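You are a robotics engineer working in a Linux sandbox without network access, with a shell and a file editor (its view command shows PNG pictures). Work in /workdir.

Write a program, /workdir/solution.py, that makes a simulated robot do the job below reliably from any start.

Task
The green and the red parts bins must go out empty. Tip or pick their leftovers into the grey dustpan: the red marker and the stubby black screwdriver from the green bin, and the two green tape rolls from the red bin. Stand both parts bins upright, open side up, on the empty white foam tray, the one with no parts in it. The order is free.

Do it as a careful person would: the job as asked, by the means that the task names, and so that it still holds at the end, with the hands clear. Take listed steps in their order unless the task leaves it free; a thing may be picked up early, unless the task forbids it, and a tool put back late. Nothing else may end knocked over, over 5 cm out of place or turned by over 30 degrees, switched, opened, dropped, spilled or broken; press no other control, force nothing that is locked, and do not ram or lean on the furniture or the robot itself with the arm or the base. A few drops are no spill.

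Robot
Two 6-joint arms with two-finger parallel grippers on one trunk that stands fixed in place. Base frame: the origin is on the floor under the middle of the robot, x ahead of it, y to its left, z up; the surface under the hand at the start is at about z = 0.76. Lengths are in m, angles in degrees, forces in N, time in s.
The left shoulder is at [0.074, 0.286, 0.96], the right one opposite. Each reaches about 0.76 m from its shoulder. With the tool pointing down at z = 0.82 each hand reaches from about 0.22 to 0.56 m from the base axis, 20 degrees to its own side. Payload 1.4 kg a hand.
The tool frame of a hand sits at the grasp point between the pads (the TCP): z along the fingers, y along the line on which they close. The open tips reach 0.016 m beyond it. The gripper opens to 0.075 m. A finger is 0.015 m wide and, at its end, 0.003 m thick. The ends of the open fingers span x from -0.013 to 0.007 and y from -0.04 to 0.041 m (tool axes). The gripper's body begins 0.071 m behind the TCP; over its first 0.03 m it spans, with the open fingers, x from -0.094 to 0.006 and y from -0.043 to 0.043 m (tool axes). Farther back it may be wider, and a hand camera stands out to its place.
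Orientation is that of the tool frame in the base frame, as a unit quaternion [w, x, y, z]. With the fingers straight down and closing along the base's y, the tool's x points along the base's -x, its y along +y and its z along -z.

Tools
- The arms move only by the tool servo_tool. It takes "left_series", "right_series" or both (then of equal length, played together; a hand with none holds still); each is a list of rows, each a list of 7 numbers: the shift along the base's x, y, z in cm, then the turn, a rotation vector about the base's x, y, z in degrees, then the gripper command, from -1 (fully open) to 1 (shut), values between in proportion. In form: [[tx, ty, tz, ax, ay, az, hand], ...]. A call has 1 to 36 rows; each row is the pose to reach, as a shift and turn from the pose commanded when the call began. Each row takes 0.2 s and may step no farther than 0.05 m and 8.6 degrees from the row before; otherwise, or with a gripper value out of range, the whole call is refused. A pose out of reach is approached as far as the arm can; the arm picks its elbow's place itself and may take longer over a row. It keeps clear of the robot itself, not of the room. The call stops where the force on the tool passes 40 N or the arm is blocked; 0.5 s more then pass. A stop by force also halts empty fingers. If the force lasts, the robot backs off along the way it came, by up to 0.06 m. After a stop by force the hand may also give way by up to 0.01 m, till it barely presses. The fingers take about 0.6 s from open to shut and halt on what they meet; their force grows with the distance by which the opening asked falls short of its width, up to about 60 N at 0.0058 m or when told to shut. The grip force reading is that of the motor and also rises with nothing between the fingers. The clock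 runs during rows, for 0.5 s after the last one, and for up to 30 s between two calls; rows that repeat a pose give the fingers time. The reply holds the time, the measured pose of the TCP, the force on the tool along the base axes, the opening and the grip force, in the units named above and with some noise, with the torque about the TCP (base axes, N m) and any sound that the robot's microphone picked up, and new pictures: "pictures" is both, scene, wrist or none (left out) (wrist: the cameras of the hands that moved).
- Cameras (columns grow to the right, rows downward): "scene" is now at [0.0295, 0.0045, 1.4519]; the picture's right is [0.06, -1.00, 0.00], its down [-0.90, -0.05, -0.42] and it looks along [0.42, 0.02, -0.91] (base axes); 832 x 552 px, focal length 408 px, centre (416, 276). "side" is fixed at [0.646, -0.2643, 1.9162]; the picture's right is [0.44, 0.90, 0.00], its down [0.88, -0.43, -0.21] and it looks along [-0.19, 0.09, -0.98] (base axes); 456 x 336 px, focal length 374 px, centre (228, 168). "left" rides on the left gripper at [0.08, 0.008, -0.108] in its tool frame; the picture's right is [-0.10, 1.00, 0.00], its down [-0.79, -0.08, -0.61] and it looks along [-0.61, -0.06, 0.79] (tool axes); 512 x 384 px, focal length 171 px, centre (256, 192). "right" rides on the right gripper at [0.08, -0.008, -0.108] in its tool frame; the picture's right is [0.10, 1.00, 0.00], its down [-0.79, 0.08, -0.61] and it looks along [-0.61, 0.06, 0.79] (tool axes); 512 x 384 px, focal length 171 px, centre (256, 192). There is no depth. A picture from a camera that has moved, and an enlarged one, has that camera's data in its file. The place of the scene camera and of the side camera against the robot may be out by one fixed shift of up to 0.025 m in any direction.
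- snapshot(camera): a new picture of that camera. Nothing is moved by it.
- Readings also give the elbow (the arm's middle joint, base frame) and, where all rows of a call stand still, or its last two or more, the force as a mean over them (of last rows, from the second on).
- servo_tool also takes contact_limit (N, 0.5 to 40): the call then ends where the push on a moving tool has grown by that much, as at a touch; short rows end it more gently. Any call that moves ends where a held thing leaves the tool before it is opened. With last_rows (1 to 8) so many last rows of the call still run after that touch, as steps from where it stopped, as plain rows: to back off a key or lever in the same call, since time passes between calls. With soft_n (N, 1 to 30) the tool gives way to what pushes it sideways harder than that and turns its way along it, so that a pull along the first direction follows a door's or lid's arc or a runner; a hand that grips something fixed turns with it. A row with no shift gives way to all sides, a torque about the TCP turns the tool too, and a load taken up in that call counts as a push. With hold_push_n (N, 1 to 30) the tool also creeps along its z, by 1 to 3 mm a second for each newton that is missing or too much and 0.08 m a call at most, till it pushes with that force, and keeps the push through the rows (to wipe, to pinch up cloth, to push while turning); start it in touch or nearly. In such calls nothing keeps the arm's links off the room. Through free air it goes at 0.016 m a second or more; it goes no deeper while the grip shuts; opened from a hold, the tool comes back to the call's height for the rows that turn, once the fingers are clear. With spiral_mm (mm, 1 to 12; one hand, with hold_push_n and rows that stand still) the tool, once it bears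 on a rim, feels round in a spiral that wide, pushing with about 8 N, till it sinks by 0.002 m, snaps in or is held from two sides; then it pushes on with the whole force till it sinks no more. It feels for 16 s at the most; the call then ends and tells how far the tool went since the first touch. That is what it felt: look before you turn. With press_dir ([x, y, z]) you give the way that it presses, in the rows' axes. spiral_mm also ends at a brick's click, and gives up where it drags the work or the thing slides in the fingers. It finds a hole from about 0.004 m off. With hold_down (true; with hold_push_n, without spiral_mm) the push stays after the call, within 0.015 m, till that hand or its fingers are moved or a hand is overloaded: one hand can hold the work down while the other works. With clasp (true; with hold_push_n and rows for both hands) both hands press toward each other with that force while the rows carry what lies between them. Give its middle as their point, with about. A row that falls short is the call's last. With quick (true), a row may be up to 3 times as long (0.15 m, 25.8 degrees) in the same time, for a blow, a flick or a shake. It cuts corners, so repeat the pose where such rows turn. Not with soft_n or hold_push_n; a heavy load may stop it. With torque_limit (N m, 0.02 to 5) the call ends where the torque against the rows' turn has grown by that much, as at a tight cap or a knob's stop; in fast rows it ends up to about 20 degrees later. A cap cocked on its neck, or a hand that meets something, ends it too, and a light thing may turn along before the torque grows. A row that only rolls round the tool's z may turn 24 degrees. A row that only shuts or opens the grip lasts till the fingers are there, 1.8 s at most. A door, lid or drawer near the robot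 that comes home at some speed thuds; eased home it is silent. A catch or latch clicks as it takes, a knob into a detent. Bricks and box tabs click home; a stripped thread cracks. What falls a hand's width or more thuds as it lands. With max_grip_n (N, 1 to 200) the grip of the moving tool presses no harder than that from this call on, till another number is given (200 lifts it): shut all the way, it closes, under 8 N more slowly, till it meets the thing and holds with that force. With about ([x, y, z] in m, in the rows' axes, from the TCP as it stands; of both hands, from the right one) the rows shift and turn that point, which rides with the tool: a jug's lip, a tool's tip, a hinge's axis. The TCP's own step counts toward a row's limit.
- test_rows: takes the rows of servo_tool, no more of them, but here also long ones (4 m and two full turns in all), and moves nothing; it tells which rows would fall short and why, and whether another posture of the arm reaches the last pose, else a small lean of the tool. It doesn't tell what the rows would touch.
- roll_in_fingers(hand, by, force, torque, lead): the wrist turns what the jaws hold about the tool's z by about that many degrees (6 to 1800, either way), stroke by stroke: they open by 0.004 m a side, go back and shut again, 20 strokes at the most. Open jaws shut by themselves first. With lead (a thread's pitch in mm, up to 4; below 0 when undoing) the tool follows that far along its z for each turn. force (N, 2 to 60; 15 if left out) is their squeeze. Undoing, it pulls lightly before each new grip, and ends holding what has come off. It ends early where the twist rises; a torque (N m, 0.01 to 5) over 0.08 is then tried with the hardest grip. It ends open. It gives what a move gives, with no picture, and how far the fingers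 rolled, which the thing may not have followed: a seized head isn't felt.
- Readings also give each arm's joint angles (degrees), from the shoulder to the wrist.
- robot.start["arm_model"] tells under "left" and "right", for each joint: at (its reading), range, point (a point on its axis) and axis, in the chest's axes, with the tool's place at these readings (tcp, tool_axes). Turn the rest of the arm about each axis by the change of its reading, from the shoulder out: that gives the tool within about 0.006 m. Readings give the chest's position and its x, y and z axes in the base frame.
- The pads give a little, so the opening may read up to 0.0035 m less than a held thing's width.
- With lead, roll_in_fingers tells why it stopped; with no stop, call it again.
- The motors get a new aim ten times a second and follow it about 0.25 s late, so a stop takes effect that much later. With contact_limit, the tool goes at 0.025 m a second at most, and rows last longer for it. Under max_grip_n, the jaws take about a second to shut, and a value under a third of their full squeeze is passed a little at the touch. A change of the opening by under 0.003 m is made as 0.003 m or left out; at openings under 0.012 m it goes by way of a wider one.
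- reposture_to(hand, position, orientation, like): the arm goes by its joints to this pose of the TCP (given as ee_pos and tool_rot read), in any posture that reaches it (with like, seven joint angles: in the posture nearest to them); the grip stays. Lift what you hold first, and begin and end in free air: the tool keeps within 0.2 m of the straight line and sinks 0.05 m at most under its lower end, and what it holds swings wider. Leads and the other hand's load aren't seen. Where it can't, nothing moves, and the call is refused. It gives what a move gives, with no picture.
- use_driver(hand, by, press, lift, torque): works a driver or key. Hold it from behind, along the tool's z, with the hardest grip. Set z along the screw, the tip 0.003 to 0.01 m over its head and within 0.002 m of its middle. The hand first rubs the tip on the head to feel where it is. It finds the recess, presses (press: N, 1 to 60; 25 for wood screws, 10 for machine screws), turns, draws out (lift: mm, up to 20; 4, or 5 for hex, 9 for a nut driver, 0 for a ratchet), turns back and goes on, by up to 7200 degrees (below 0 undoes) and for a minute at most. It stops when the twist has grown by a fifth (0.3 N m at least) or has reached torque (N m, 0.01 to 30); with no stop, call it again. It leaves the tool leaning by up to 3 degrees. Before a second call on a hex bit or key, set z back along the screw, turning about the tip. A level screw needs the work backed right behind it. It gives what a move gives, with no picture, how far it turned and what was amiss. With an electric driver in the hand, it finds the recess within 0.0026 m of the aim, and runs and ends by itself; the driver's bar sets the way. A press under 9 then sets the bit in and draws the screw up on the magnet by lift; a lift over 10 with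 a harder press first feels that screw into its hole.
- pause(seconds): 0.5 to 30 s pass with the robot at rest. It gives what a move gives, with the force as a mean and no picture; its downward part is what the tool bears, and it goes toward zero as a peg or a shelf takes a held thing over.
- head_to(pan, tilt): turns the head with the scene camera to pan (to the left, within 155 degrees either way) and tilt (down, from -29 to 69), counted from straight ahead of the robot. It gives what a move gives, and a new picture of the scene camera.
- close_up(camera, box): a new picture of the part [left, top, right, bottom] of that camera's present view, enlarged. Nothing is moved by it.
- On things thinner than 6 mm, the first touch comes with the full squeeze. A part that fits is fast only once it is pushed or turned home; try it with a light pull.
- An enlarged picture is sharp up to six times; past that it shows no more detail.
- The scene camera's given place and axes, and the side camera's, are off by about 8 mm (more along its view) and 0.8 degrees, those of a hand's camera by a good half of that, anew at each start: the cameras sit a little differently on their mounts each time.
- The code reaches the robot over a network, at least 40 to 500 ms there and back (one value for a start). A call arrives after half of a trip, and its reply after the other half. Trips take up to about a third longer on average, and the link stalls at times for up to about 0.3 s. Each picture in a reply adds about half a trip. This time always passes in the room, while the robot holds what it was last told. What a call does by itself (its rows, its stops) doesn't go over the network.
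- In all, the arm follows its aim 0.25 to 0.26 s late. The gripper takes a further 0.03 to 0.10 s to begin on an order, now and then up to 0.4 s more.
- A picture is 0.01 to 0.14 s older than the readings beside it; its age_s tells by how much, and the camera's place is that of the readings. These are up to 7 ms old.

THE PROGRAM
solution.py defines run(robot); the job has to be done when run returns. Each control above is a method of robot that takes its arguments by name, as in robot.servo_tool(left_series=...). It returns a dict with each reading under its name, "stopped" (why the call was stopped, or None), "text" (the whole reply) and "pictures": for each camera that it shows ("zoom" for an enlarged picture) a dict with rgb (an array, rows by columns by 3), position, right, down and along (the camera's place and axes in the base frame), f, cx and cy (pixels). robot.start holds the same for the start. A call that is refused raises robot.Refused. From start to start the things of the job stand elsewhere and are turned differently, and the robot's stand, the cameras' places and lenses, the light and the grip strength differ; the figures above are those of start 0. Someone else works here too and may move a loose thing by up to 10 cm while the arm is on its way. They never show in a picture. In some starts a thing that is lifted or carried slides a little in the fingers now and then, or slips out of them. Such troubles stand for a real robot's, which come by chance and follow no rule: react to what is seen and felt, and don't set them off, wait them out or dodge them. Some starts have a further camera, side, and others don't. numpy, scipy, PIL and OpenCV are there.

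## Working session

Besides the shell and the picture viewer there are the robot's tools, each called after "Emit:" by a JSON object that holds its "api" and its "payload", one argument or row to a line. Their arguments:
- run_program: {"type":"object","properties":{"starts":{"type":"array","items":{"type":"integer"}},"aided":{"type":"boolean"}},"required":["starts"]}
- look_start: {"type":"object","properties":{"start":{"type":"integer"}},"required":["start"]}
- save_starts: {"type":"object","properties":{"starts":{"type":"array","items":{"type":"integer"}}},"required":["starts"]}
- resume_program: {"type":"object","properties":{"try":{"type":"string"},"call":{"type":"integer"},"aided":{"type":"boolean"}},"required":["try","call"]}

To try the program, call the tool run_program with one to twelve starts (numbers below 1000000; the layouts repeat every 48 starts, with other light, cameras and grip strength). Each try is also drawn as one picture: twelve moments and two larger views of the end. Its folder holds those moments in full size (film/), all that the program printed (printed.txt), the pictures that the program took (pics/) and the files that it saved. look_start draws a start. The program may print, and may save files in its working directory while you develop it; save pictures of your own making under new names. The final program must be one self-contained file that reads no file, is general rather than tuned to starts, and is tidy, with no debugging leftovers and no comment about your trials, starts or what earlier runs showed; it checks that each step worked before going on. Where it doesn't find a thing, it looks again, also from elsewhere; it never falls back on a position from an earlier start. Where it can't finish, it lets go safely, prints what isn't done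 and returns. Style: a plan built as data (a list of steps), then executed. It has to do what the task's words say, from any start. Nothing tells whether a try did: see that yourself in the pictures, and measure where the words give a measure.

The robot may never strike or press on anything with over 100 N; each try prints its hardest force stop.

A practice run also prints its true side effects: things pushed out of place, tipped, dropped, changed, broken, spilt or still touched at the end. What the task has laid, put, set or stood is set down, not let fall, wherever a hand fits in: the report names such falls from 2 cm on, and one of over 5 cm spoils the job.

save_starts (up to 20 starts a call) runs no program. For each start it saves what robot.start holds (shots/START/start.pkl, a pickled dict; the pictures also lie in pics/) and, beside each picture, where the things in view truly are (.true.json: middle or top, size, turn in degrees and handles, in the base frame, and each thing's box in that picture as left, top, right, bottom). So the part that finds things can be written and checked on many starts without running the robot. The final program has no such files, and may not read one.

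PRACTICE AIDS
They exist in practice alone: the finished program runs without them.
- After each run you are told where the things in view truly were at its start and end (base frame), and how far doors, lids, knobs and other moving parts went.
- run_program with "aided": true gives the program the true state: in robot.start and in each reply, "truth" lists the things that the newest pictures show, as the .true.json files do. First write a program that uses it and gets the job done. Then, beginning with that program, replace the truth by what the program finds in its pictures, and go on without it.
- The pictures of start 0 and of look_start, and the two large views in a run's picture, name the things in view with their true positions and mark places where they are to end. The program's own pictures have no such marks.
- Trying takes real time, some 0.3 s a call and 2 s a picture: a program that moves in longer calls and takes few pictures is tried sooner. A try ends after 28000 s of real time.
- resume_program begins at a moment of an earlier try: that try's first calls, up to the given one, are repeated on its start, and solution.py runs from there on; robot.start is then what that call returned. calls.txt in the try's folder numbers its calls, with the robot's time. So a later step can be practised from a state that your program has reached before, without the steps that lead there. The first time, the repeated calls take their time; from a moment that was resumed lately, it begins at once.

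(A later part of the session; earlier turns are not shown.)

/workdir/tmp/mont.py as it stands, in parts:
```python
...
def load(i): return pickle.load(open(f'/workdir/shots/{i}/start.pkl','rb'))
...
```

```bash
cd /workdir && cat src/a_geom.py src/b_view.py src/c_kin.py
```

```text
import cv2
import numpy as np
from scipy.spatial.transform import Rotation

BENCH = 0.76
UP = np.array([0.0, 0.0, 1.0])
DOWN = np.diag([-1.0, 1.0, -1.0])


# ---------------------------------------------------------------- geometry

def turn(vector):
    """The rotation matrix of a rotation vector in degrees."""
    return Rotation.from_rotvec(vector, degrees=True).as_matrix()


def turn_vector(matrix):
    return Rotation.from_matrix(matrix).as_rotvec(degrees=True)


def ramp(value, low, high):
    return np.clip((value - low) / (high - low), 0, 1)


def wrap(angle, period=360):
    return (angle + period / 2) % period - period / 2


class Pose:
    """A frame: its origin, and its axes as the columns of a matrix."""

    def __init__(self, pos=(0, 0, 0), rot=np.eye(3)):
        self.pos, self.rot = np.array(pos, float), np.array(rot, float)

    @staticmethod
    def flat(x, y, z, yaw):
        return Pose([x, y, z], turn(UP * yaw))

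    def __matmul__(self, other):
        return Pose(self.put(other.pos), self.rot @ other.rot)

    def inverse(self):
        return Pose(-self.rot.T @ self.pos, self.rot.T)

    def put(self, points):
        return np.asarray(points) @ self.rot.T + self.pos

    def local(self, points):
        return (np.asarray(points) - self.pos) @ self.rot

    def moved(self, shift=(0, 0, 0), by=(0, 0, 0)):
        return Pose(self.pos + shift, turn(by) @ self.rot)

    def toward(self, other, part):
        return self.moved(part * (other.pos - self.pos), part * turn_vector(other.rot @ self.rot.T))

    def gap(self, other):
        return np.linalg.norm(other.pos - self.pos), np.linalg.norm(turn_vector(other.rot @ self.rot.T))

    @property
    def yaw(self):
        return np.degrees(np.arctan2(self.rot[1, 0], self.rot[0, 0]))

    @property
    def tilt(self):
        return np.degrees(np.arccos(np.clip(self.rot[2, 2], -1, 1)))


def rounded(half_x, half_y, radius, z):
    """The corner points of a level rectangle with rounded corners."""
    return np.array([(sx * (half_x - radius * (1 - np.cos(a))), sy * (half_y - radius * (1 - np.sin(a))), z)
                     for sx in (1, -1) for sy in (1, -1) for a in np.radians([0, 45, 90])])


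def block(xs, ys, zs):
    return np.array([(x, y, z) for x in xs for y in ys for z in zs], float)


def both_sides(solid):
    return [np.array(solid, float), np.array(solid, float) * [1, -1, 1]]


# ---------------------------------------------------------------- the shapes of the things

BIN_LENGTH, BIN_WIDTH, BIN_HEIGHT, BIN_SILL, BIN_WALL = 0.1175, 0.075, 0.125, 0.069, 0.003


def bin_solids():
    """A parts bin as convex solids; its x points to the low front wall."""
    def ring(z, inset=0.0):
        draft = 1 - z / BIN_HEIGHT
        return rounded(BIN_LENGTH - 0.003 * draft - inset, BIN_WIDTH - 0.003 * draft - inset, 0.006 - inset, z)

    wall = np.vstack([ring(z, inset) for z in (BIN_SILL, BIN_HEIGHT) for inset in (0, BIN_WALL)])
    x, y = wall[:, 0], wall[:, 1]
    stub = np.vstack([wall[(x > 0) & (y > 0)], block([0.1145, 0.1168], [0.062], [BIN_SILL, BIN_HEIGHT])])
    return [np.vstack([ring(0), ring(BIN_SILL)]), wall[x < 0], *both_sides(wall[y > 0]), *both_sides(stub)]


def pan_solids():
    """The dustpan as convex solids; its x points from the handle to the lip."""
    side = [(x, y, z) for y in (0.119, 0.1225) for x, z in ((-0.043, 0), (-0.043, 0.049), (0.007, 0.049), (0.161, 0))]
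    return [block([-0.043, 0.1715], [-0.1205, 0.1205], [0, 0.002]), *both_sides(side),
            block([-0.043, -0.04], [-0.1225, 0.1225], [0, 0.049]),
            block([-0.167, -0.04], [-0.008, 0.008], [0.042, 0.058])]


SOLIDS = {"bin": bin_solids(), "pan": pan_solids(),
          "tray": [np.vstack([rounded(0.181, 0.197, 0.012, z) for z in (0, 0.028)])]}
SOLIDS["fingertips"] = both_sides([(0.006, 0.0375, 0.016), (-0.006, 0.0375, 0.016), (0.006, 0.0385, 0.016),
                                   (-0.006, 0.0385, 0.016), (0.006, 0.0375, -0.03), (-0.044, 0.0375, -0.03),
                                   (0.006, 0.0515, -0.03)])

# Cuts through a finger: place along the tool's z, far end along its x, thickness.
FINGER = [(0.016, -0.007, 0.002), (-0.01, -0.03, 0.009), (-0.033, -0.058, 0.016), (-0.045, -0.094, 0.025),
          (-0.071, -0.094, 0.025)]


def gripper_solids(opening):
    """The fingers and the body of a gripper in its tool frame."""
    cuts = [block([0.007, far], [opening / 2, opening / 2 + thick], [z]) for z, far, thick in FINGER]
    fingers = [solid for pair in zip(cuts, cuts[1:]) for solid in both_sides(np.vstack(pair))]
    return fingers + [block([-0.094, 0.006], [-0.045, 0.045], [-0.056, -0.085]),
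                      block([-0.078, -0.013], [-0.03, 0.03], [-0.085, -0.2])]


# What stands up from each thing, as boxes (x, y and z limits), and its inner floor (x and y limits, height).
WALLS = {
    "bin": [((-0.1175, 0.1175), (0.0705, 0.076), (0, 0.125)), ((-0.1175, 0.1175), (-0.076, -0.0705), (0, 0.125)),
            ((-0.1175, -0.1115), (-0.075, 0.075), (0, 0.125)), ((-0.1175, -0.108), (-0.07, 0.07), (0.1, 0.115)),
            ((0.1115, 0.1175), (-0.075, 0.075), (0, BIN_SILL)),
            ((0.113, 0.1175), (0.062, 0.075), (0, 0.125)), ((0.113, 0.1175), (-0.075, -0.062), (0, 0.125))],
    "pan": [((-0.043, -0.04), (-0.1225, 0.1225), (0, 0.049)), ((-0.04, -0.028), (-0.12, 0.12), (0.04, 0.049)),
            ((-0.171, -0.035), (-0.011, 0.011), (0.036, 0.064))] +
           [((x0, x1), ys, (0, z)) for x0, x1, z in ((-0.043, 0.045, 0.049), (0.045, 0.1, 0.037), (0.1, 0.161, 0.019))
            for ys in ((0.119, 0.1225), (-0.1225, -0.119))],
    "tray": [((-0.181, 0.181), ys, (0, 0.028)) for ys in ((0.18, 0.197), (-0.197, -0.18))] +
            [(xs, (-0.197, 0.197), (0, 0.028)) for xs in ((0.165, 0.181), (-0.181, -0.165))]}
FLOORS = {"bin": ((-0.1115, 0.1115), (-0.069, 0.069), 0.004), "pan": ((-0.04, 0.17), (-0.119, 0.119), 0.003),
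          "tray": ((-0.165, 0.165), (-0.18, 0.18), 0.02), "bench": ((0.2, 0.75), (-0.7, 0.65), 0.0)}


def patch(xs, ys, step=0.003):
    """Points that fill a level rectangle."""
    return block(*[np.linspace(a, b, int(round((b - a) / step)) + 1) for a, b in (xs, ys)], [0])


def rings(*radii):
    angles = np.radians(np.arange(0, 360, 15))
    return np.vstack([np.c_[r * np.cos(angles), r * np.sin(angles), 0 * angles] for r in radii])


def beside(xs, y):
    return np.vstack(both_sides(patch(xs, (y, y))))


# The leftovers. Each has its body as boxes, the height at which it is seen, a mark (a point and its colour) and
# its looks: colour, points that have it, points round them that don't, and the weight of this feature.
LEFTOVERS = {
    "tape": dict(
        body=[((-0.031, 0.031), (-0.016, 0.016), (0, 0.019)), ((-0.016, 0.016), (-0.031, 0.031), (0, 0.019)),
              ((-0.024, 0.024), (-0.024, 0.024), (0, 0.019))],
        height=0.019, mark=((0.025, 0, 0), "green"), turns=[0],
        looks=[("green", rings(0.0215, 0.025), rings(0.011, 0.0155), 0.65),
               ("green", rings(0.025, 0.028), rings(0.04, 0.045), 0.35)]),
    "marker": dict(
        body=[((-0.0675, 0.0675), (-0.009, 0.009), (0, 0.018))],
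        height=0.009, mark=((0.042, 0, 0), "red"), turns=range(0, 360, 8),
        looks=[("red", np.vstack([patch((0.021, 0.063), (-0.006, 0.006)), patch((-0.064, -0.061), (-0.004, 0.004))]),
                np.vstack([beside((0.021, 0.063), 0.014), patch((0.073, 0.076), (-0.006, 0.006)),
                           patch((0.003, 0.012), (-0.006, 0.006))]), 0.5),
               ("white", patch((-0.053, 0.013), (-0.005, 0.005)), patch((0.022, 0.04), (-0.006, 0.006)), 0.25),
               ("white", patch((-0.053, 0.013), (-0.006, 0.006)), beside((-0.053, 0.013), 0.014), 0.25)]),
    "screwdriver": dict(
        body=[((-0.0475, 0.002), (-0.018, 0.018), (0, 0.034)), ((0, 0.0475), (-0.003, 0.003), (0, 0.02))],
        height=0.0165, mark=((-0.024, 0, 0), "black"), turns=range(0, 360, 8),
        looks=[("black", patch((-0.044, -0.004), (-0.012, 0.012)),
                np.vstack([beside((-0.044, -0.002), 0.024), patch((-0.055, -0.055), (-0.015, 0.015)),
                           beside((0.008, 0.011), 0.009), beside((0.008, 0.011), 0.014)]), 0.8),
               ("black", patch((0.034, 0.046), (-0.001, 0.001), 0.002), beside((0.034, 0.046), 0.008), 0.1),
               ("grey", patch((0.008, 0.046), (-0.001, 0.001), 0.002), beside((0.012, 0.046), 0.008), 0.1)])}


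# ---------------------------------------------------------------- pictures

def white_balance(rgb):
    """Gains that make the brightest colourless parts of a picture neutral."""
    pixels = cv2.GaussianBlur(rgb, (0, 0), 1.0).reshape(-1, 3).astype(np.float32) + 1
    gains = np.ones(3, np.float32)
    for limit in (0.4, 0.2, 0.1):
        even = pixels * gains
        plain = pixels[(np.ptp(even, axis=1) < limit * even.max(1)) & (pixels.max(1) < 245)]
        bright = np.median(plain[plain.sum(1) >= np.percentile(plain.sum(1), 93)], axis=0)
        gains = bright.mean() / bright
    return gains


class View:
    """A picture, the pose of its camera, and how well each pixel matches the colours that matter."""

    def __init__(self, picture, gains):
        axes = np.array([picture[name] for name in ("right", "down", "along")]).T
        self.pose = Pose(picture["position"], Rotation.from_matrix(axes).as_matrix())
        self.f, self.centre = picture["f"], np.array([picture["cx"], picture["cy"]]) - 0.5
        self.rgb = cv2.GaussianBlur(picture["rgb"].astype(np.float32) * (gains / 255).astype(np.float32), (0, 0), 0.7)
        self.shape = self.rgb.shape[:2]
        self.hidden = np.zeros(self.shape, np.float32)
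        hue, sat, value = cv2.split(cv2.cvtColor(self.rgb, cv2.COLOR_RGB2HSV))
        value = value / np.percentile(value, 99)
        chroma = sat * value / (value + 0.02)
        grey = 1 - ramp(chroma, 0.17, 0.32)
        self.colour = {
            "red": ramp(chroma, 0.3, 0.48) * ramp(abs(wrap(hue - 2)), 26, 14),
            "green": ramp(chroma, 0.16, 0.3) * ramp(hue, 70, 90) * ramp(hue, 156, 140),
            "bench": ramp(chroma, 0.2, 0.35) * ramp(hue, 140, 156) * ramp(hue, 215, 200),
            "grey": grey,
            "white": grey * ramp(value, 0.25, 0.42),
            "black": (1 - ramp(chroma, 0.22, 0.38)) * ramp(value, 0.42, 0.3)}

    def pixels(self, points):
        local = self.pose.local(points)
        return local[..., :2] / np.maximum(local[..., 2:], 1e-3) * self.f + self.centre

    @staticmethod
    def read(image, pixels, outside=0.0):
        grid = np.clip(pixels, -9, 2e4).astype(np.float32).reshape(-1, 2)
        rows = np.vstack([grid, np.zeros((1000 - len(grid) % 1000, 2), np.float32)]).reshape(-1, 1000, 2)
        found = cv2.remap(image, rows, None, cv2.INTER_LINEAR, borderValue=outside)
        return found.reshape(-1, *image.shape[2:])[:len(grid)].reshape(pixels.shape[:-1] + image.shape[2:])

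    def hulls(self, solids):
        """The outline of each convex solid, in pixels and in the camera's frame."""
        near = 0.012
        for solid in solids:
            local = self.pose.local(solid)
            front, back = local[local[:, 2] > near], local[local[:, 2] <= near]
            if len(front) < 3:
                continue
            part = (front[:, None, 2:] - near) / (front[:, None, 2:] - back[None, :, 2:])
            local = np.vstack([front, (front[:, None] + part * (back[None] - front[:, None])).reshape(-1, 3)])
            pixels = local[:, :2] / local[:, 2:] * self.f + self.centre
            order = cv2.convexHull(pixels.astype(np.float32), returnPoints=False)[:, 0]
            yield pixels[order], local[order]

    def cover(self, solids, grow=0):
        """The pixels that these solids cover."""
        mask = np.zeros(self.shape, np.uint8)
        for pixels, _ in self.hulls(solids):
            cv2.fillConvexPoly(mask, np.round(pixels * 8).astype(np.int32), 1, shift=3)
        if grow:
            mask = cv2.dilate(mask, cv2.getStructuringElement(cv2.MORPH_ELLIPSE, (2 * grow + 1,) * 2))
        return mask.astype(np.float32)

    def outline(self, solids, step=5.0):
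        """Points on the silhouette of these solids, and its outward normals in the picture."""
        points, normals = [np.zeros((0, 3))], [np.zeros((0, 2))]
        for pixels, local in self.hulls(solids):
            edges = np.roll(pixels, -1, axis=0) - pixels
            for i, length in enumerate(np.linalg.norm(edges, axis=1)):
                a, b = local[i], local[(i + 1) % len(local)]
                if length > step:
                    part = (np.arange(int(length / step))[:, None] + 0.5) / int(length / step)
                    points.append(((1 - part) * a / a[2] + part * b / b[2]) / ((1 - part) / a[2] + part / b[2]))
                    normals.append(np.tile([edges[i, 1] / length, -edges[i, 0] / length], (len(part), 1)))
        points, normals = self.pose.put(np.vstack(points)), np.vstack(normals)
        pixels = self.pixels(points)
        keep = (self.read(self.cover(solids), pixels + 2 * normals, 1.0) < 0.3) & \
               (self.read(self.hidden, pixels, 1.0) < 0.3)
        return points[keep], normals[keep]

    def edge_offsets(self, colour, points, normals, reach):
        """How far along each normal the colour ends, and whether it clearly does."""
        steps = np.arange(-reach - 3, reach + 4)
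        lines = self.pixels(points)[:, None] + steps[None, :, None] * normals[:, None]
        level, hidden = self.read(self.colour[colour], lines), self.read(self.hidden, lines, 1.0)
        count, rows = 2 * reach + 1, np.arange(len(points))
        fall = sum(level[:, k:k + count] - level[:, 4 + k:4 + k + count] for k in range(3)) / 3
        fall *= sum(hidden[:, k:k + count] for k in (0, 3, 6)) < 0.3
        best = np.argmax(fall - 0.25 * abs(steps[3:-3]) / reach, axis=1)
        near = level[rows[:, None], best[:, None] + np.arange(7)]
        drops = np.maximum(near[:, :-1] - near[:, 1:], 0) ** 2 + 1e-6
        return best - reach + drops @ np.arange(-2.5, 3) / drops.sum(1), fall[rows, best] > 0.35


class Thing:
    """A bin, the dustpan or the tray."""

    def __init__(self, name, kind, colour, pose=None):
        self.name, self.kind, self.colour, self.pose = name, kind, colour, pose
        self.match, self.seen = 0.0, 0

    def solids(self):
        return [self.pose.put(solid) for solid in SOLIDS[self.kind]]

    def walls(self):
        return [(self.pose, box) for box in WALLS.get(self.kind, [])]

    def holds(self, point, margin=0.0):
        """Whether a point lies over this thing's inner floor."""
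        local = self.pose.local(point)
        return all(low + margin <= value <= high - margin for value, (low, high) in zip(local, FLOORS[self.kind][:2]))

    def hides(self, eye, points):
        """Whether the box round this thing stands between the eye and each point."""
        corners = np.vstack(SOLIDS[self.kind][:4])
        start = self.pose.local(eye)
        way = self.pose.local(points) - start + 1e-9
        ends = np.stack([(corners.min(0) - 0.003 - start) / way, (corners.max(0) + 0.003 - start) / way])
        enter, leave = ends.min(0).max(1), ends.max(0).min(1)
        return (enter < leave) & (enter < 0.98) & (leave > 0)


def visible_outline(view, thing, others):
    points, normals = view.outline(thing.solids())
    keep = np.ones(len(points), bool)
    for other in others:
        if other is not thing:
            keep &= ~other.hides(view.pose.pos, points)
    return points[keep], normals[keep]


def align(view, things, camera_play, plays, reaches, pivot=None):
    """Fit the silhouettes of the things to the picture by moving them and the camera.

    A play is the expected error of a pose: three shifts (m) and three turns (degrees). The camera turns about
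    the pivot. The reaches are the search distances in pixels, one for each round.
    """
    pivot = Pose(view.pose.pos if pivot is None else pivot)
    mount, firsts = pivot.inverse() @ view.pose, [pivot] + [thing.pose for thing in things]
    play = np.concatenate([camera_play, *plays]).astype(float)
    state = np.zeros(len(play))
    for reach in reaches:
        rows, misses = [np.zeros((0, len(play)))], [np.zeros(0)]
        for k, thing in enumerate(things, 1):
            points, normals = visible_outline(view, thing, things)
            thing.seen, thing.match = len(points), 0.0
            if len(points) == 0:
                continue
            miss, clear = view.edge_offsets(thing.colour, points, normals, reach)
            thing.match = np.mean(clear & (abs(miss) < 2))
            points, normals, local = points[clear], normals[clear], view.pose.local(points[clear])
            slope = np.c_[normals, -np.sum(normals * local[:, :2], axis=1) / local[:, 2]] * view.f / local[:, 2:]
            slope = slope @ view.pose.rot.T
            row = np.zeros((len(points), len(play)))
            row[:, :6] = -np.c_[slope, np.radians(np.cross(points - pivot.pos - state[:3] * play[:3], slope))]
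            row[:, 6 * k:6 * k + 6] = np.c_[slope, np.radians(np.cross(points - thing.pose.pos, slope))]
            rows.append(row * play)
            misses.append(miss[clear])
        rows, misses, change = np.vstack(rows), np.concatenate(misses), np.zeros(len(play))
        for width in (reach / 2, reach / 4, reach / 6):
            weight = 1 / (1 + ((misses - rows @ change) / max(width, 0.8)) ** 2) / (1 + reach / 3) ** 2
            change = np.linalg.solve(rows.T @ (rows * weight[:, None]) + np.eye(len(play)),
                                     rows.T @ (weight * misses) - state)
        state += change
        poses = [first.moved(move[:3], move[3:]) for first, move in zip(firsts, (state * play).reshape(-1, 6))]
        view.pose = poses[0] @ mount
        for thing, pose in zip(things, poses[1:]):
            thing.pose = pose


LEVEL = np.array([1, 1, 0, 0, 0, 1])


def search(view, thing, others, height):
    """Look for a thing all over the bench: the likeliest blobs of its colour, then its silhouette in every turn."""
    cell, (xs, ys, _) = 0.005, FLOORS["bench"]
    grid = block(np.arange(xs[0] - 0.2, xs[1] + 0.3, cell), np.arange(ys[0] - 0.3, ys[1] + 0.3, cell), [0])
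    grid = grid.reshape(len(np.unique(grid[:, 0])), -1, 3)
    body = np.vstack(SOLIDS[thing.kind][:4])
    middle, half = (body.max(0) + body.min(0)) / 2, np.ptp(body, axis=0) / 2
    plan = view.read(view.colour[thing.colour] * (1 - view.hidden), view.pixels(grid + UP * (BENCH + middle[2])))
    inner, outer = (int(2 * size / cell) | 1 for size in (half[:2].min(), half[:2].max() + 0.04))
    blobs = 1.6 * cv2.blur(plan, (inner, inner)) - cv2.blur(plan, (outer, outer))
    blobs[(grid[..., 0] < xs[0]) | (grid[..., 0] > xs[1]) | (grid[..., 1] < ys[0]) | (grid[..., 1] > ys[1])] = -1
    best = (-1, None)
    for _ in range(3):
        centre = grid[np.unravel_index(np.argmax(blobs), blobs.shape)]
        blobs[np.linalg.norm(grid - centre, axis=2) < 0.1] = -1
        for yaw in range(-90, 90 if thing.kind == "tray" else 270, 30):
            pose = Pose.flat(*centre[:2], height(centre), yaw)
            trial = Thing(thing.name, thing.kind, thing.colour, pose.moved(-pose.rot @ (middle * [1, 1, 0])))
            align(view, [trial], np.zeros(6), [[0.05, 0.05, 0.01, 0, 0, 30]], [20, 16, 12, 8, 5, 3, 3])
            points, normals = visible_outline(view, trial, others)
            if len(points) >= 30:
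                miss, clear = view.edge_offsets(thing.colour, points, normals, 3)
                best = max(best, (np.mean(clear * ramp(abs(miss), 3, 0.5)), trial.pose), key=lambda pair: pair[0])
        if best[0] > 0.65:
            break
    return best


class Leftover:
    """A leftover, the thing that it lies on or in, and its pose in that thing's frame."""

    def __init__(self, kind, home, local, score, shown):
        self.kind, self.home, self.local, self.score, self.shown = kind, home, local, score, shown

    @property
    def pose(self):
        return self.home.pose @ self.local

    def walls(self):
        return [(self.pose, box) for box in LEFTOVERS[self.kind]["body"]]


def hidden_above(view, things, height):
    """The pixels in which a level plane is hidden by the robot or by what stands on the bench."""
    solids = [pose.put(block(*box)) for thing in things for pose, box in thing.walls()]
    solids = [np.maximum(solid, [-9, -9, height]) for solid in solids if solid[:, 2].max() > height]
    return np.maximum(view.hidden, view.cover(solids, 1))


def spot(view, kind, home, things):
    """The leftovers of one kind that a picture shows on or in a thing."""
    model, (xs, ys, floor) = LEFTOVERS[kind], FLOORS[home.kind]
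    plane = home.pose @ Pose(UP * (floor + model["height"]))
    shown = 1 - hidden_above(view, things, plane.pos[2])
    layers = {name: np.dstack([view.colour[name] * shown, shown]) for name, *_ in model["looks"]}

    def sample(name, points, centres, yaws):
        spun = np.einsum("nij,pj->npi", turn(yaws[:, None] * UP), points)
        return view.read(layers[name], view.pixels(plane.put(centres[:, None] + spun))).mean(1).T

    def rate(centres, yaws):
        score, seen = 0, 0
        for name, inside, outside, weight in model["looks"]:
            (hit, part), (spill, rim) = sample(name, inside, centres, yaws), sample(name, outside, centres, yaws)
            score += weight * (hit / (part + 0.1) * 1.1 - (spill + 0.02) / (rim + 0.04))
            seen += weight * part
        return score * ramp(seen, 0.15, 0.45), seen

    marks, (mark, colour) = patch(xs, ys, 0.004), model["mark"]
    marks = marks[view.read(layers[colour], view.pixels(plane.put(marks)))[:, 0] > 0.5]
    yaws = np.tile(np.array(model["turns"], float), len(marks))
    if len(yaws) == 0:
        return []
    centres = np.repeat(marks, len(model["turns"]), axis=0) - turn(yaws[:, None] * UP) @ mark
    scores = np.concatenate([rate(centres[k:k + 5000], yaws[k:k + 5000])[0] for k in range(0, len(yaws), 5000)])
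    found = []
    while scores.max() > 0.35 and len(found) < 3:
        centre, yaw = centres[np.argmax(scores)], yaws[np.argmax(scores)]
        for span in (0.004, 0.002):
            steps = np.linspace(-span, span, 7)
            near = block(steps, steps, steps * 2000 if len(model["turns"]) > 1 else [0])
            score, seen = rate(centre + near * [1, 1, 0], yaw + near[:, 2])
            weight = np.exp((score - score.max()) / 0.01)
            shift = weight @ near / weight.sum()
            centre, yaw = centre + shift * [1, 1, 0], yaw + shift[2]
        scores[np.linalg.norm(centres - centre, axis=1) < 0.05] = 0
        local = Pose.flat(*centre[:2], floor, yaw)
        found.append(Leftover(kind, home, local, score.max(), seen[np.argmax(score)]))
    return [item for item in found if item.score > 0.5]


# ---------------------------------------------------------------- the arms' kinematics

SIDE = {"left": 1, "right": -1}
UPPER_ARM, FOREARM, FOREARM_BEND, WRIST_LINK = 0.264, 0.2522, np.radians(13.76), 0.074
WRIST_TO_TCP = np.array([0.044, 0.0, 0.1663])


def arm_base(hand):
    return np.array([0.06, 0.3 * SIDE[hand], 0.9602])


def joints_for(hand, pos, rot):
    """Joint angles (degrees, both arms counted alike) for tool poses, and the slack left in the arm's stretch."""
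    tx, tz = rot[..., :, 0], rot[..., :, 2]
    wrist = pos - rot @ WRIST_TO_TCP - arm_base(hand)
    swing = np.arctan2(wrist[..., 1], wrist[..., 0])
    c, s = np.cos(swing), np.sin(swing)
    pitch = np.arctan2(-tz[..., 2], tz[..., 0] * c + tz[..., 1] * s)
    out = np.hypot(wrist[..., 0], wrist[..., 1]) - 0.02 - WRIST_LINK * np.cos(pitch)
    high = wrist[..., 2] + WRIST_LINK * np.sin(pitch)
    span = np.hypot(out, high)
    bend = np.arccos(np.clip((span ** 2 - UPPER_ARM ** 2 - FOREARM ** 2) / (2 * UPPER_ARM * FOREARM), -1, 1))
    shoulder = np.arctan2(out, high) - np.arctan2(FOREARM * np.sin(bend), UPPER_ARM + FOREARM * np.cos(bend))
    elbow = bend + FOREARM_BEND
    level = np.stack([-np.sin(pitch) * c, -np.sin(pitch) * s, -np.cos(pitch)], -1)
    roll = np.arctan2(np.sum(np.cross(level, tx) * tz, -1), np.sum(level * tx, -1))
    aside = np.arcsin(np.clip(tz[..., 1] * c - tz[..., 0] * s, -1, 1))
    angles = np.stack([swing, shoulder, elbow, pitch - shoulder - elbow + np.pi / 2, aside, roll], -1)
    return np.degrees(angles), UPPER_ARM + FOREARM - span


def pose_for(hand, angles):
    swing, shoulder, elbow, flex, aside, roll = np.radians(angles)
    pitch, fore = shoulder + elbow + flex - np.pi / 2, shoulder + elbow - FOREARM_BEND
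    out = 0.02 + UPPER_ARM * np.sin(shoulder) + FOREARM * np.sin(fore) + WRIST_LINK * np.cos(pitch)
    high = UPPER_ARM * np.cos(shoulder) + FOREARM * np.cos(fore) - WRIST_LINK * np.sin(pitch)
    rot = (Rotation.from_euler("ZYZ", [swing, pitch, aside]) * Rotation.from_euler("YZ", [np.pi / 2, roll])).as_matrix()
    return Pose(arm_base(hand) + [out * np.cos(swing), out * np.sin(swing), high] + rot @ WRIST_TO_TCP, rot)


def reach_margin(hand, pos, rot):
    """How well within the arm's reach tool poses lie: 0 at its limit, 1 when at ease."""
    angles, slack = joints_for(hand, pos, rot)
    return np.min([slack / 0.03, (88 - abs(angles[..., 3])) / 12, (118 - abs(angles[..., 5])) / 15,
                   (70 - abs(angles[..., 4])) / 15, (150 - angles[..., 2]) / 15, (angles[..., 1] + 40) / 15], axis=0)
```

```bash
cd /workdir && cat tmp/dev.py tmp/t7.py solution.py
```

```text
import sys,pickle,json,glob; sys.path.insert(0,'/workdir')
from core import *
np.set_printoptions(linewidth=200,suppress=True,precision=3)
def truth_things(tr):
    out={}
    for t in tr:
        if 'centre' not in t: continue
        c=t['centre']
        if t['name']=='red reject bin': out['red']=Thing('red','bin','red',Pose.flat(c[0],c[1],c[2]-.0625,t['yaw']-90))
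        if t['name']=='green parts bin': out['green']=Thing('green','bin','green',Pose.flat(c[0],c[1],c[2]-.0625,t['yaw']-90))
        if t['name']=='dustpan': out['pan']=Thing('pan','pan','grey',Pose.flat(c[0],c[1],.76,t['yaw']))
        if t['name']=='side base tray' and c[0]<.7: out['tray']=Thing('tray','tray','white',Pose.flat(c[0],c[1],.76,t['yaw']+90))
    return out
def draw(view,things,s=1,rgb=None):
    im=(np.clip(view.rgb,0,1)**0.75*255).astype('uint8') if rgb is None else rgb.copy()
    im[view.hidden>.5]//=2
    im=cv2.resize(im,None,fx=s,fy=s,interpolation=cv2.INTER_CUBIC)
    for t in things:
        p,n=visible_outline(view,t,things)
        if not len(p): continue
        m,c=view.edge_offsets(t.colour,p,n,3)
        for q,mm,cc in zip(view.pixels(p),m,c):
            cv2.circle(im,tuple(np.int32(((q+.5)*s-.5)*8)),8,(255,255,0) if cc and abs(mm)<2 else (255,0,255),-1,shift=3)
    return im
def save(im,f='a'): cv2.imwrite(f'/workdir/tmp/{f}.png',im[:,:,::-1])
def grid(ims,n):
    ims=list(ims)+[np.zeros_like(ims[0])]*(-len(ims)%n)
    return np.vstack([np.hstack(ims[k:k+n]) for k in range(0,len(ims),n)])
def P(p): return f'{p.pos} yaw {p.yaw:.1f} tilt {p.tilt:.1f}'
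from dev import *
import time
def q2R(q): return Rotation.from_quat([*q[1:],q[0]]).as_matrix()
NAMES={'insulating tape':'tape','marker pen':'marker','stubby screwdriver':'screwdriver'}
def report(v,W,TT,tr,tag):
    out=[]
    for home,kinds in(('red',['tape','marker','screwdriver']),('green',['marker','screwdriver']),('pan',['tape','marker','screwdriver'])):
        for k in kinds:
            for it in spot(v,k,W[home],list(W.values())):
                c=[(TT[home].pose.local(t['centre']),t['yaw']-TT[home].pose.yaw) for t in tr if NAMES.get(t['name'])==k]
                c,y=min(c,key=lambda c:np.linalg.norm(c[0][:2]-it.local.pos[:2]))
                e=(it.local.pos-c)[:2]*1000
                out.append(f'{home[0]}/{k[:2]} {e[0]:.0f},{e[1]:.0f},{0 if k=="tape" else wrap(it.local.yaw-y):.0f}° s{it.score:.2f} v{it.shown:.1f}')
    if out: print('   ',tag,' | '.join(out))
for n in (1,3,5,8,11,14,16,18):
    L=pickle.load(open(f'/workdir/runs/006_start{n}/log.pkl','rb')); s=L[0]['reply']; x=L[2]['reply']
    TT=truth_things(x['truth']); t0=time.time()
    v=View(x['pictures']['scene'],white_balance(x['pictures']['scene']['rgb']))
    W={n_:Thing(n_,k,c) for n_,k,c in(('red','bin','red'),('green','bin','green'),('tray','tray','white'),('pan','pan','grey'))}
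    sc=[]
    for t in W.values():
        q,t.pose=search(v,t,[o for o in W.values() if o.pose is not None],lambda c:BENCH); sc.append(q); t.pose.pos[2]=BENCH
    align(v,list(W.values()),[.015]*3+[.8]*3,[LEVEL*[.05,.05,0,0,0,10]]*4,[8,5,3,3,3])
    print(n,np.round(sc,2),' '.join(f'{k} {((W[k].pose.pos-TT[k].pose.pos)[:2]*1000).round()} {wrap(W[k].pose.yaw-TT[k].pose.yaw):.1f} m{W[k].match:.2f}' for k in TT),f'{time.time()-t0:.1f}s')
    report(v,W,TT,x['truth'],'scene')
    if n not in(1,5,14): continue
    for h in('left','right'):
      p=s['pictures'][h]; G=white_balance(p['rgb']); v=View(p,G)
      v.pose=Pose(s[h+'_ee_pos'],q2R(s[h+'_tool_rot'])).inverse()@v.pose; v.hidden[245:]=1
      align(v,[Thing('f','fingertips','black',Pose())],[.005]*3+[.45]*3,[[0]*6],[14,10,7,5,3,3]); mount=v.pose
      for e in L[3:]:
        y=e['reply']
        if h not in y.get('pictures',{}): continue
        v=View(y['pictures'][h],G); tool=Pose(y[h+'_ee_pos'],q2R(y[h+'_tool_rot']))
        v.pose=mount; v.hidden=v.cover(gripper_solids(y[h+'_width']),3); v.pose=tool@mount
        align(v,list(W.values()),[.02]*3+[3]*3,[[0]*6]*4,[30,24,18,12,8,5,3,3,3],pivot=tool.pos)
        report(v,W,TT,x['truth'],h[0]+' %.2f'%(sum(t.match*t.seen for t in W.values())/sum(t.seen for t in W.values())))
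import numpy as np, pickle
from scipy.spatial.transform import Rotation as Rot
def q2R(q): return Rot.from_quat([q[1],q[2],q[3],q[0]]).as_matrix()
DOWN=np.array([[-1,0,0],[0,1,0],[0,0,-1.]])
def rot(axis,deg): return Rot.from_rotvec(np.radians(deg)*np.array(axis,float)).as_matrix()
class R:
    def __init__(s,robot):
        s.r=robot; s.last=robot.start; s.g={'left':-1,'right':-1}; s.log=[]
    def pose(s,h): return np.array(s.last[h+'_ee_pos']),q2R(s.last[h+'_tool_rot'])
    def rows(s,h,p,Rm,n=None):
        p0,R0=s.pose(h); d=np.array(p)-p0; w=Rot.from_matrix(Rm@R0.T).as_rotvec(degrees=True)
        m=int(max(1,np.ceil(np.linalg.norm(d)/0.04),np.ceil(np.linalg.norm(w)/8)))
        if n is None: return m
        return [[*(d*100*k/n),*(w*k/n),s.g[h]] for k in range(1,n+1)]
    def go(s,pictures='none',kw={},**t):
        n=max(s.rows(h,*v) for h,v in t.items())
        s.last=s.r.servo_tool(**{h+'_series':s.rows(h,*v,n) for h,v in t.items()},pictures=pictures,**kw)
        s.log.append(s.last)
        for h,v in t.items():
            p,Rm=s.pose(h)
            print(h,'err mm',np.round((p-v[0])*1000,1),'deg',np.round(Rot.from_matrix(Rm@v[1].T).as_rotvec(degrees=True),1),s.last[h+'_joint angles'],s.last[h+'_contact_force'],s.last['stopped'])
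        return s.last
    def keep(s,x):
        s.log.append(x); return x
    def save(s): pickle.dump(s.log,open('log.pkl','wb'))
def R2q(Rm):
    q=Rot.from_matrix(Rm).as_quat(); return [q[3],q[0],q[1],q[2]]
def px(p,P):
    d=np.array(P)-p['position']; return np.stack([d@p['right'],d@p['down']],-1)/(d@p['along'])[...,None]*p['f']+[p['cx'],p['cy']]
import numpy as np
def joints(hand, pos, axes):
    side = 1 if hand == "left" else -1
    pos, axes = np.asarray(pos, float), np.asarray(axes, float)
    tx, tz = axes[..., :, 0], axes[..., :, 2]
    w = pos - 0.044 * tx - 0.1663 * tz - [0.06, 0.3 * side, 0.9602]
    yaw = np.arctan2(w[..., 1], w[..., 0])
    c, s = np.cos(yaw), np.sin(yaw)
    out, lat = tz[..., 0] * c + tz[..., 1] * s, tz[..., 1] * c - tz[..., 0] * s
    pitch = np.arctan2(-tz[..., 2], out)
    r = np.hypot(w[..., 0], w[..., 1]) - 0.02 - 0.074 * np.cos(pitch)
    z = w[..., 2] + 0.074 * np.sin(pitch)
    a, b, d = 0.264, 0.2522, np.hypot(r, z)
    bend = np.arccos(np.clip((d * d - a * a - b * b) / (2 * a * b), -1, 1))
    q2 = np.arctan2(r, z) - np.arctan2(b * np.sin(bend), a + b * np.cos(bend))
    q3 = bend + np.radians(13.76)
    q4 = pitch - q2 - q3 + np.pi / 2
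    x0 = np.stack([-np.sin(pitch) * c, -np.sin(pitch) * s, -np.cos(pitch)], -1)
    q6 = np.arctan2(np.sum(np.cross(x0, tx) * tz, -1), np.sum(x0 * tx, -1))
    q5 = np.arcsin(np.clip(lat, -1, 1))
    return np.degrees(np.stack([-side*yaw, q2, q3, q4, np.pi/2+side*q5, -side*q6], -1)), a + b - d
def run(robot):
    rng=np.random.default_rng(1)
    st=robot.start; log=[dict(reply=st)]
    cmd={h:(np.array(st[h+'_ee_pos']),q2R(st[h+'_tool_rot'])) for h in('left','right')}
    G={'left':-1,'right':-1}
    def go(pictures='none',**t):
        D={h:(np.array(v[0])-cmd[h][0],Rot.from_matrix(v[1]@cmd[h][1].T).as_rotvec(degrees=True)) for h,v in t.items()}
        n=max(int(max(1,np.ceil(np.linalg.norm(d)/0.03),np.ceil(np.linalg.norm(w)/7))) for d,w in D.values())
        x=robot.servo_tool(**{h+'_series':[[*(d*100*min(1,k/n)),*(w*min(1,k/n)),G[h]] for k in range(1,n+2)] for h,(d,w) in D.items()},pictures=pictures)
        if 'reach' in x['text'] or x['stopped']: print([l for l in x['text'].split('\n') if 'reach' in l],x['stopped'])
        for h,v in t.items(): cmd[h]=(np.array(v[0],float),v[1])
        log.append(dict(reply=x,cmd=dict(cmd),moved=list(t)))
        return x
    def O(yaw,tilt): return rot([0,0,1],yaw)@rot([0,1,0],-tilt)@DOWN
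    park=dict(left=([0.22,0.56,1.0],O(50,10)),right=([0.18,-0.60,1.0],O(-60,10)))
    go(**park)
    x=robot.head_to(pan=0,tilt=58); log.append(dict(reply=x))
    T={t['name']:np.array(t['centre']) for t in x['truth'] if 'centre' in t}
    r,g,p=T['red reject bin'],T['green parts bin'],T['dustpan']
    G['left']=0
    def ok(h,P,Rm):
        P=np.array(P,float)
        for k in range(30):
            q,m=joints(h,P,Rm)
            if m>0.012 and abs(q[3])<84: return P,Rm
            P[0]-=0.01; P[2]=max(0.94,P[2]-0.003)
        return P,Rm
    for P,Rm in (([p[0],p[1],0.95],O(0,10)),([r[0]-.08,r[1]+.07,.98],O(0,15)),([r[0]-.02,r[1],.95],O(0,5)),([r[0],r[1],.95],O(-50,5)),([r[0],r[1]+.05,.95],O(0,30)),([g[0]-.06,g[1]+.1,.97],O(-30,25))):
        go(left=ok('left',P,Rm),pictures='wrist')
    go(left=park['left'])
    G['right']=0
    for P,Rm in (([.42,-.45,0.95],O(0,10)),([g[0]-.08,g[1]-.07,.98],O(0,15)),([g[0],g[1]-.07,.95],O(0,30)),([r[0]-.08,r[1]-.07,.97],O(0,30))):
        go(right=ok('right',P,Rm),pictures='wrist')
    go(right=([.4,-.3,.95],O(0,15)),left=([.4,.3,.95],O(0,15)))
    for k in range(24):
        s=(0.002,0.005,0.02)[k%3]
        go(**{h:(np.array([.4,.3*sg,.95])*0.2+0.8*cmd[h][0]+rng.normal(0,s,3),Rot.from_rotvec(rng.normal(0,s*2,3)).as_matrix()@cmd[h][1]) for h,sg in(('left',1),('right',-1))})
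    pickle.dump(log,open('log.pkl','wb'))
```

View /workdir/start0/pics/000_scene.png

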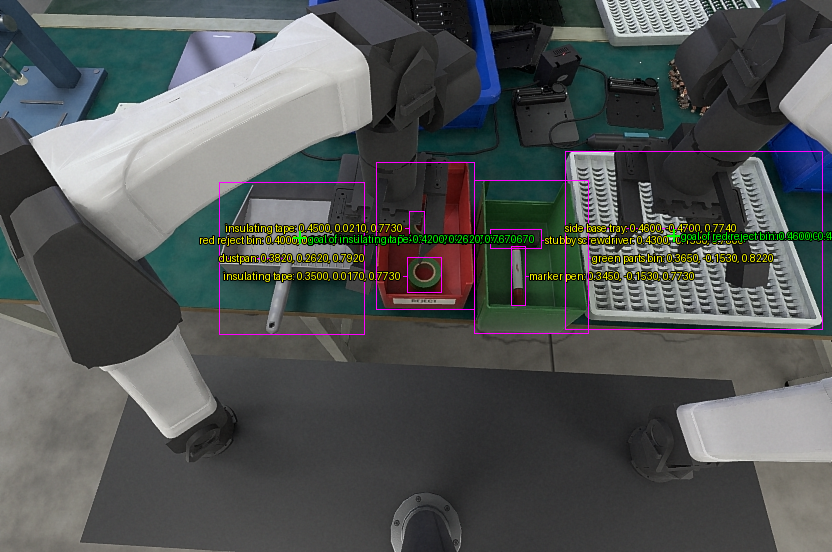

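```bash
cd /workdir && ls runs/006_start1 runs/006_start1/pics && cat runs/006_start1/calls.txt | head -20 && python3 - <<'E'
import pickle
L=pickle.load(open('runs/006_start1/log.pkl','rb'))
print(L[3]['reply']['text'])
for t in L[2]['reply']['truth']: print(t)
print(L[0]['reply'].keys())
E
```

```text
runs/006_start1:
calls.txt
film
film.png
log.pkl
pics
printed.txt
solution.py

runs/006_start1/pics:
000_left.json
000_left.png
000_right.json
000_right.png
000_scene.json
000_scene.png
000_side.json
000_side.png
002_scene.json
002_scene.png
003_left.json
003_left.png
004_left.json
004_left.png
006_left.json
006_left.png
007_left.json
007_left.png
008_left.json
008_left.png
010_left.json
010_left.png
013_right.json
013_right.png
014_right.json
014_right.png
016_right.json
016_right.png
017_right.json
017_right.png
1 4.0 s servo_tool
2 5.1 s head_to
3 8.6 s servo_tool
4 10.9 s servo_tool
5 12.3 s servo_tool
6 14.8 s servo_tool
7 17.2 s servo_tool
8 19.5 s servo_tool
9 24.4 s servo_tool
10 27.2 s servo_tool
11 30.1 s servo_tool
12 31.5 s servo_tool
13 33.6 s servo_tool
14 36.6 s servo_tool
15 37.6 s servo_tool
16 38.6 s servo_tool
17 40.1 s servo_tool
18 41.1 s servo_tool
19 42.1 s servo_tool
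20 43.3 s servo_tool
t: 8.6
left_ee_pos: [0.4824, 0.3131, 0.9526]
left_tool_rot: [0.091, -0.005, 0.996, 0.0]
left_contact_force: [-6.4, -0.3, -2.0]
left_wrist_torque: [0.01, -0.05, -0.01]
left_width: 0.038
left_grasp_force: 0.1
left_joint angles: [-1.7, 34.9, 0.0, 64.3, 70.5, 89.8, -1.1]
left_elbow: [0.2311, 0.3049, 1.177]
right_ee_pos: [0.1787, -0.5964, 1.0021]
right_tool_rot: [0.073, 0.495, 0.865, -0.045]
right_contact_force: [-0.4, 3.7, -1.9]
right_wrist_torque: [-0.03, 0.04, 0.03]
right_width: 0.075
right_grasp_force: 0.1
right_joint angles: [-67.6, 11.1, 0.0, 86.4, 72.7, 88.9, -8.0]
right_elbow: [0.087, -0.366, 1.2188]
left joints allow a turn about the tool's z of: [120.0, -120.0]
chest position: [0.0, 0.0, 0.9601]
chest axes: [[1.0, 0.0, 0.0], [0.0, 1.0, 0.0], [0.0, 0.0, 1.0]]
head pan, tilt: [0.0, 57.9]
{'name': 'stubby screwdriver', 'centre': [0.543, -0.1, 0.78], 'size': [0.095, 0.036, 0.033], 'yaw': 91.0, 'tilt': 0, 'foot_top_z': [0.764, 0.797], 'handles': [[0.544, -0.125, 0.78]]}
{'name': 'dustpan', 'centre': [0.482, 0.312, 0.792], 'size': [0.343, 0.245, 0.064], 'yaw': 0.0, 'tilt': 0, 'foot_top_z': [0.76, 0.824], 'handles': [[0.364, 0.312, 0.809]]}
{'name': 'marker pen', 'centre': [0.458, -0.102, 0.773], 'size': [0.135, 0.02, 0.018], 'yaw': -179.0, 'tilt': 0, 'foot_top_z': [0.764, 0.782]}
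{'name': 'insulating tape', 'centre': [0.46, 0.07, 0.773], 'size': [0.062, 0.062, 0.019], 'yaw': -90.0, 'tilt': 0, 'foot_top_z': [0.764, 0.783]}
{'name': 'insulating tape', 'centre': [0.56, 0.07, 0.773], 'size': [0.062, 0.062, 0.019], 'yaw': -90.0, 'tilt': 0, 'foot_top_z': [0.764, 0.783]}
{'name': 'green parts bin', 'centre': [0.478, -0.101, 0.822], 'size': [0.15, 0.235, 0.125], 'yaw': 91.0, 'tilt': 0, 'foot_top_z': [0.76, 0.885], 'handles': [[0.592, -0.098, 0.825]]}
{'name': 'side base tray', 'top': [0.56, -0.42, 0.78], 'size': [0.36, 0.33], 'yaw': -90.0}
{'name': 'red reject bin', 'centre': [0.51, 0.07, 0.822], 'size': [0.15, 0.235, 0.125], 'yaw': -90.0, 'tilt': 0, 'foot_top_z': [0.76, 0.885], 'handles': [[0.396, 0.07, 0.825]]}
dict_keys(['stopped', 'text', 't', 'left_ee_pos', 'left_tool_rot', 'left_contact_force', 'left_wrist_torque', 'left_width', 'left_grasp_force', 'left_joint angles', 'left_elbow', 'right_ee_pos', 'right_tool_rot', 'right_contact_force', 'right_wrist_torque', 'right_width', 'right_grasp_force', 'right_joint angles', 'right_elbow', 'chest position', 'chest axes', 'head pan, tilt', 'truth', 'pictures', 'arm_model'])
```

```bash
cd /workdir && python3 - <<'E'
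import cv2,numpy as np
d='runs/006_start1/pics/'
a=cv2.imread(d+'002_scene.png')
ims=[cv2.imread(d+f+'.png') for f in('003_left','004_left','006_left','007_left','008_left','010_left')]
g=np.vstack([np.hstack(ims[:3]),np.hstack(ims[3:])])
A=np.zeros((552,1536,3),'uint8');A[:,:832]=a
cv2.imwrite('tmp/a.png',np.vstack([A,g]))
E
```

```text
(no output)
```

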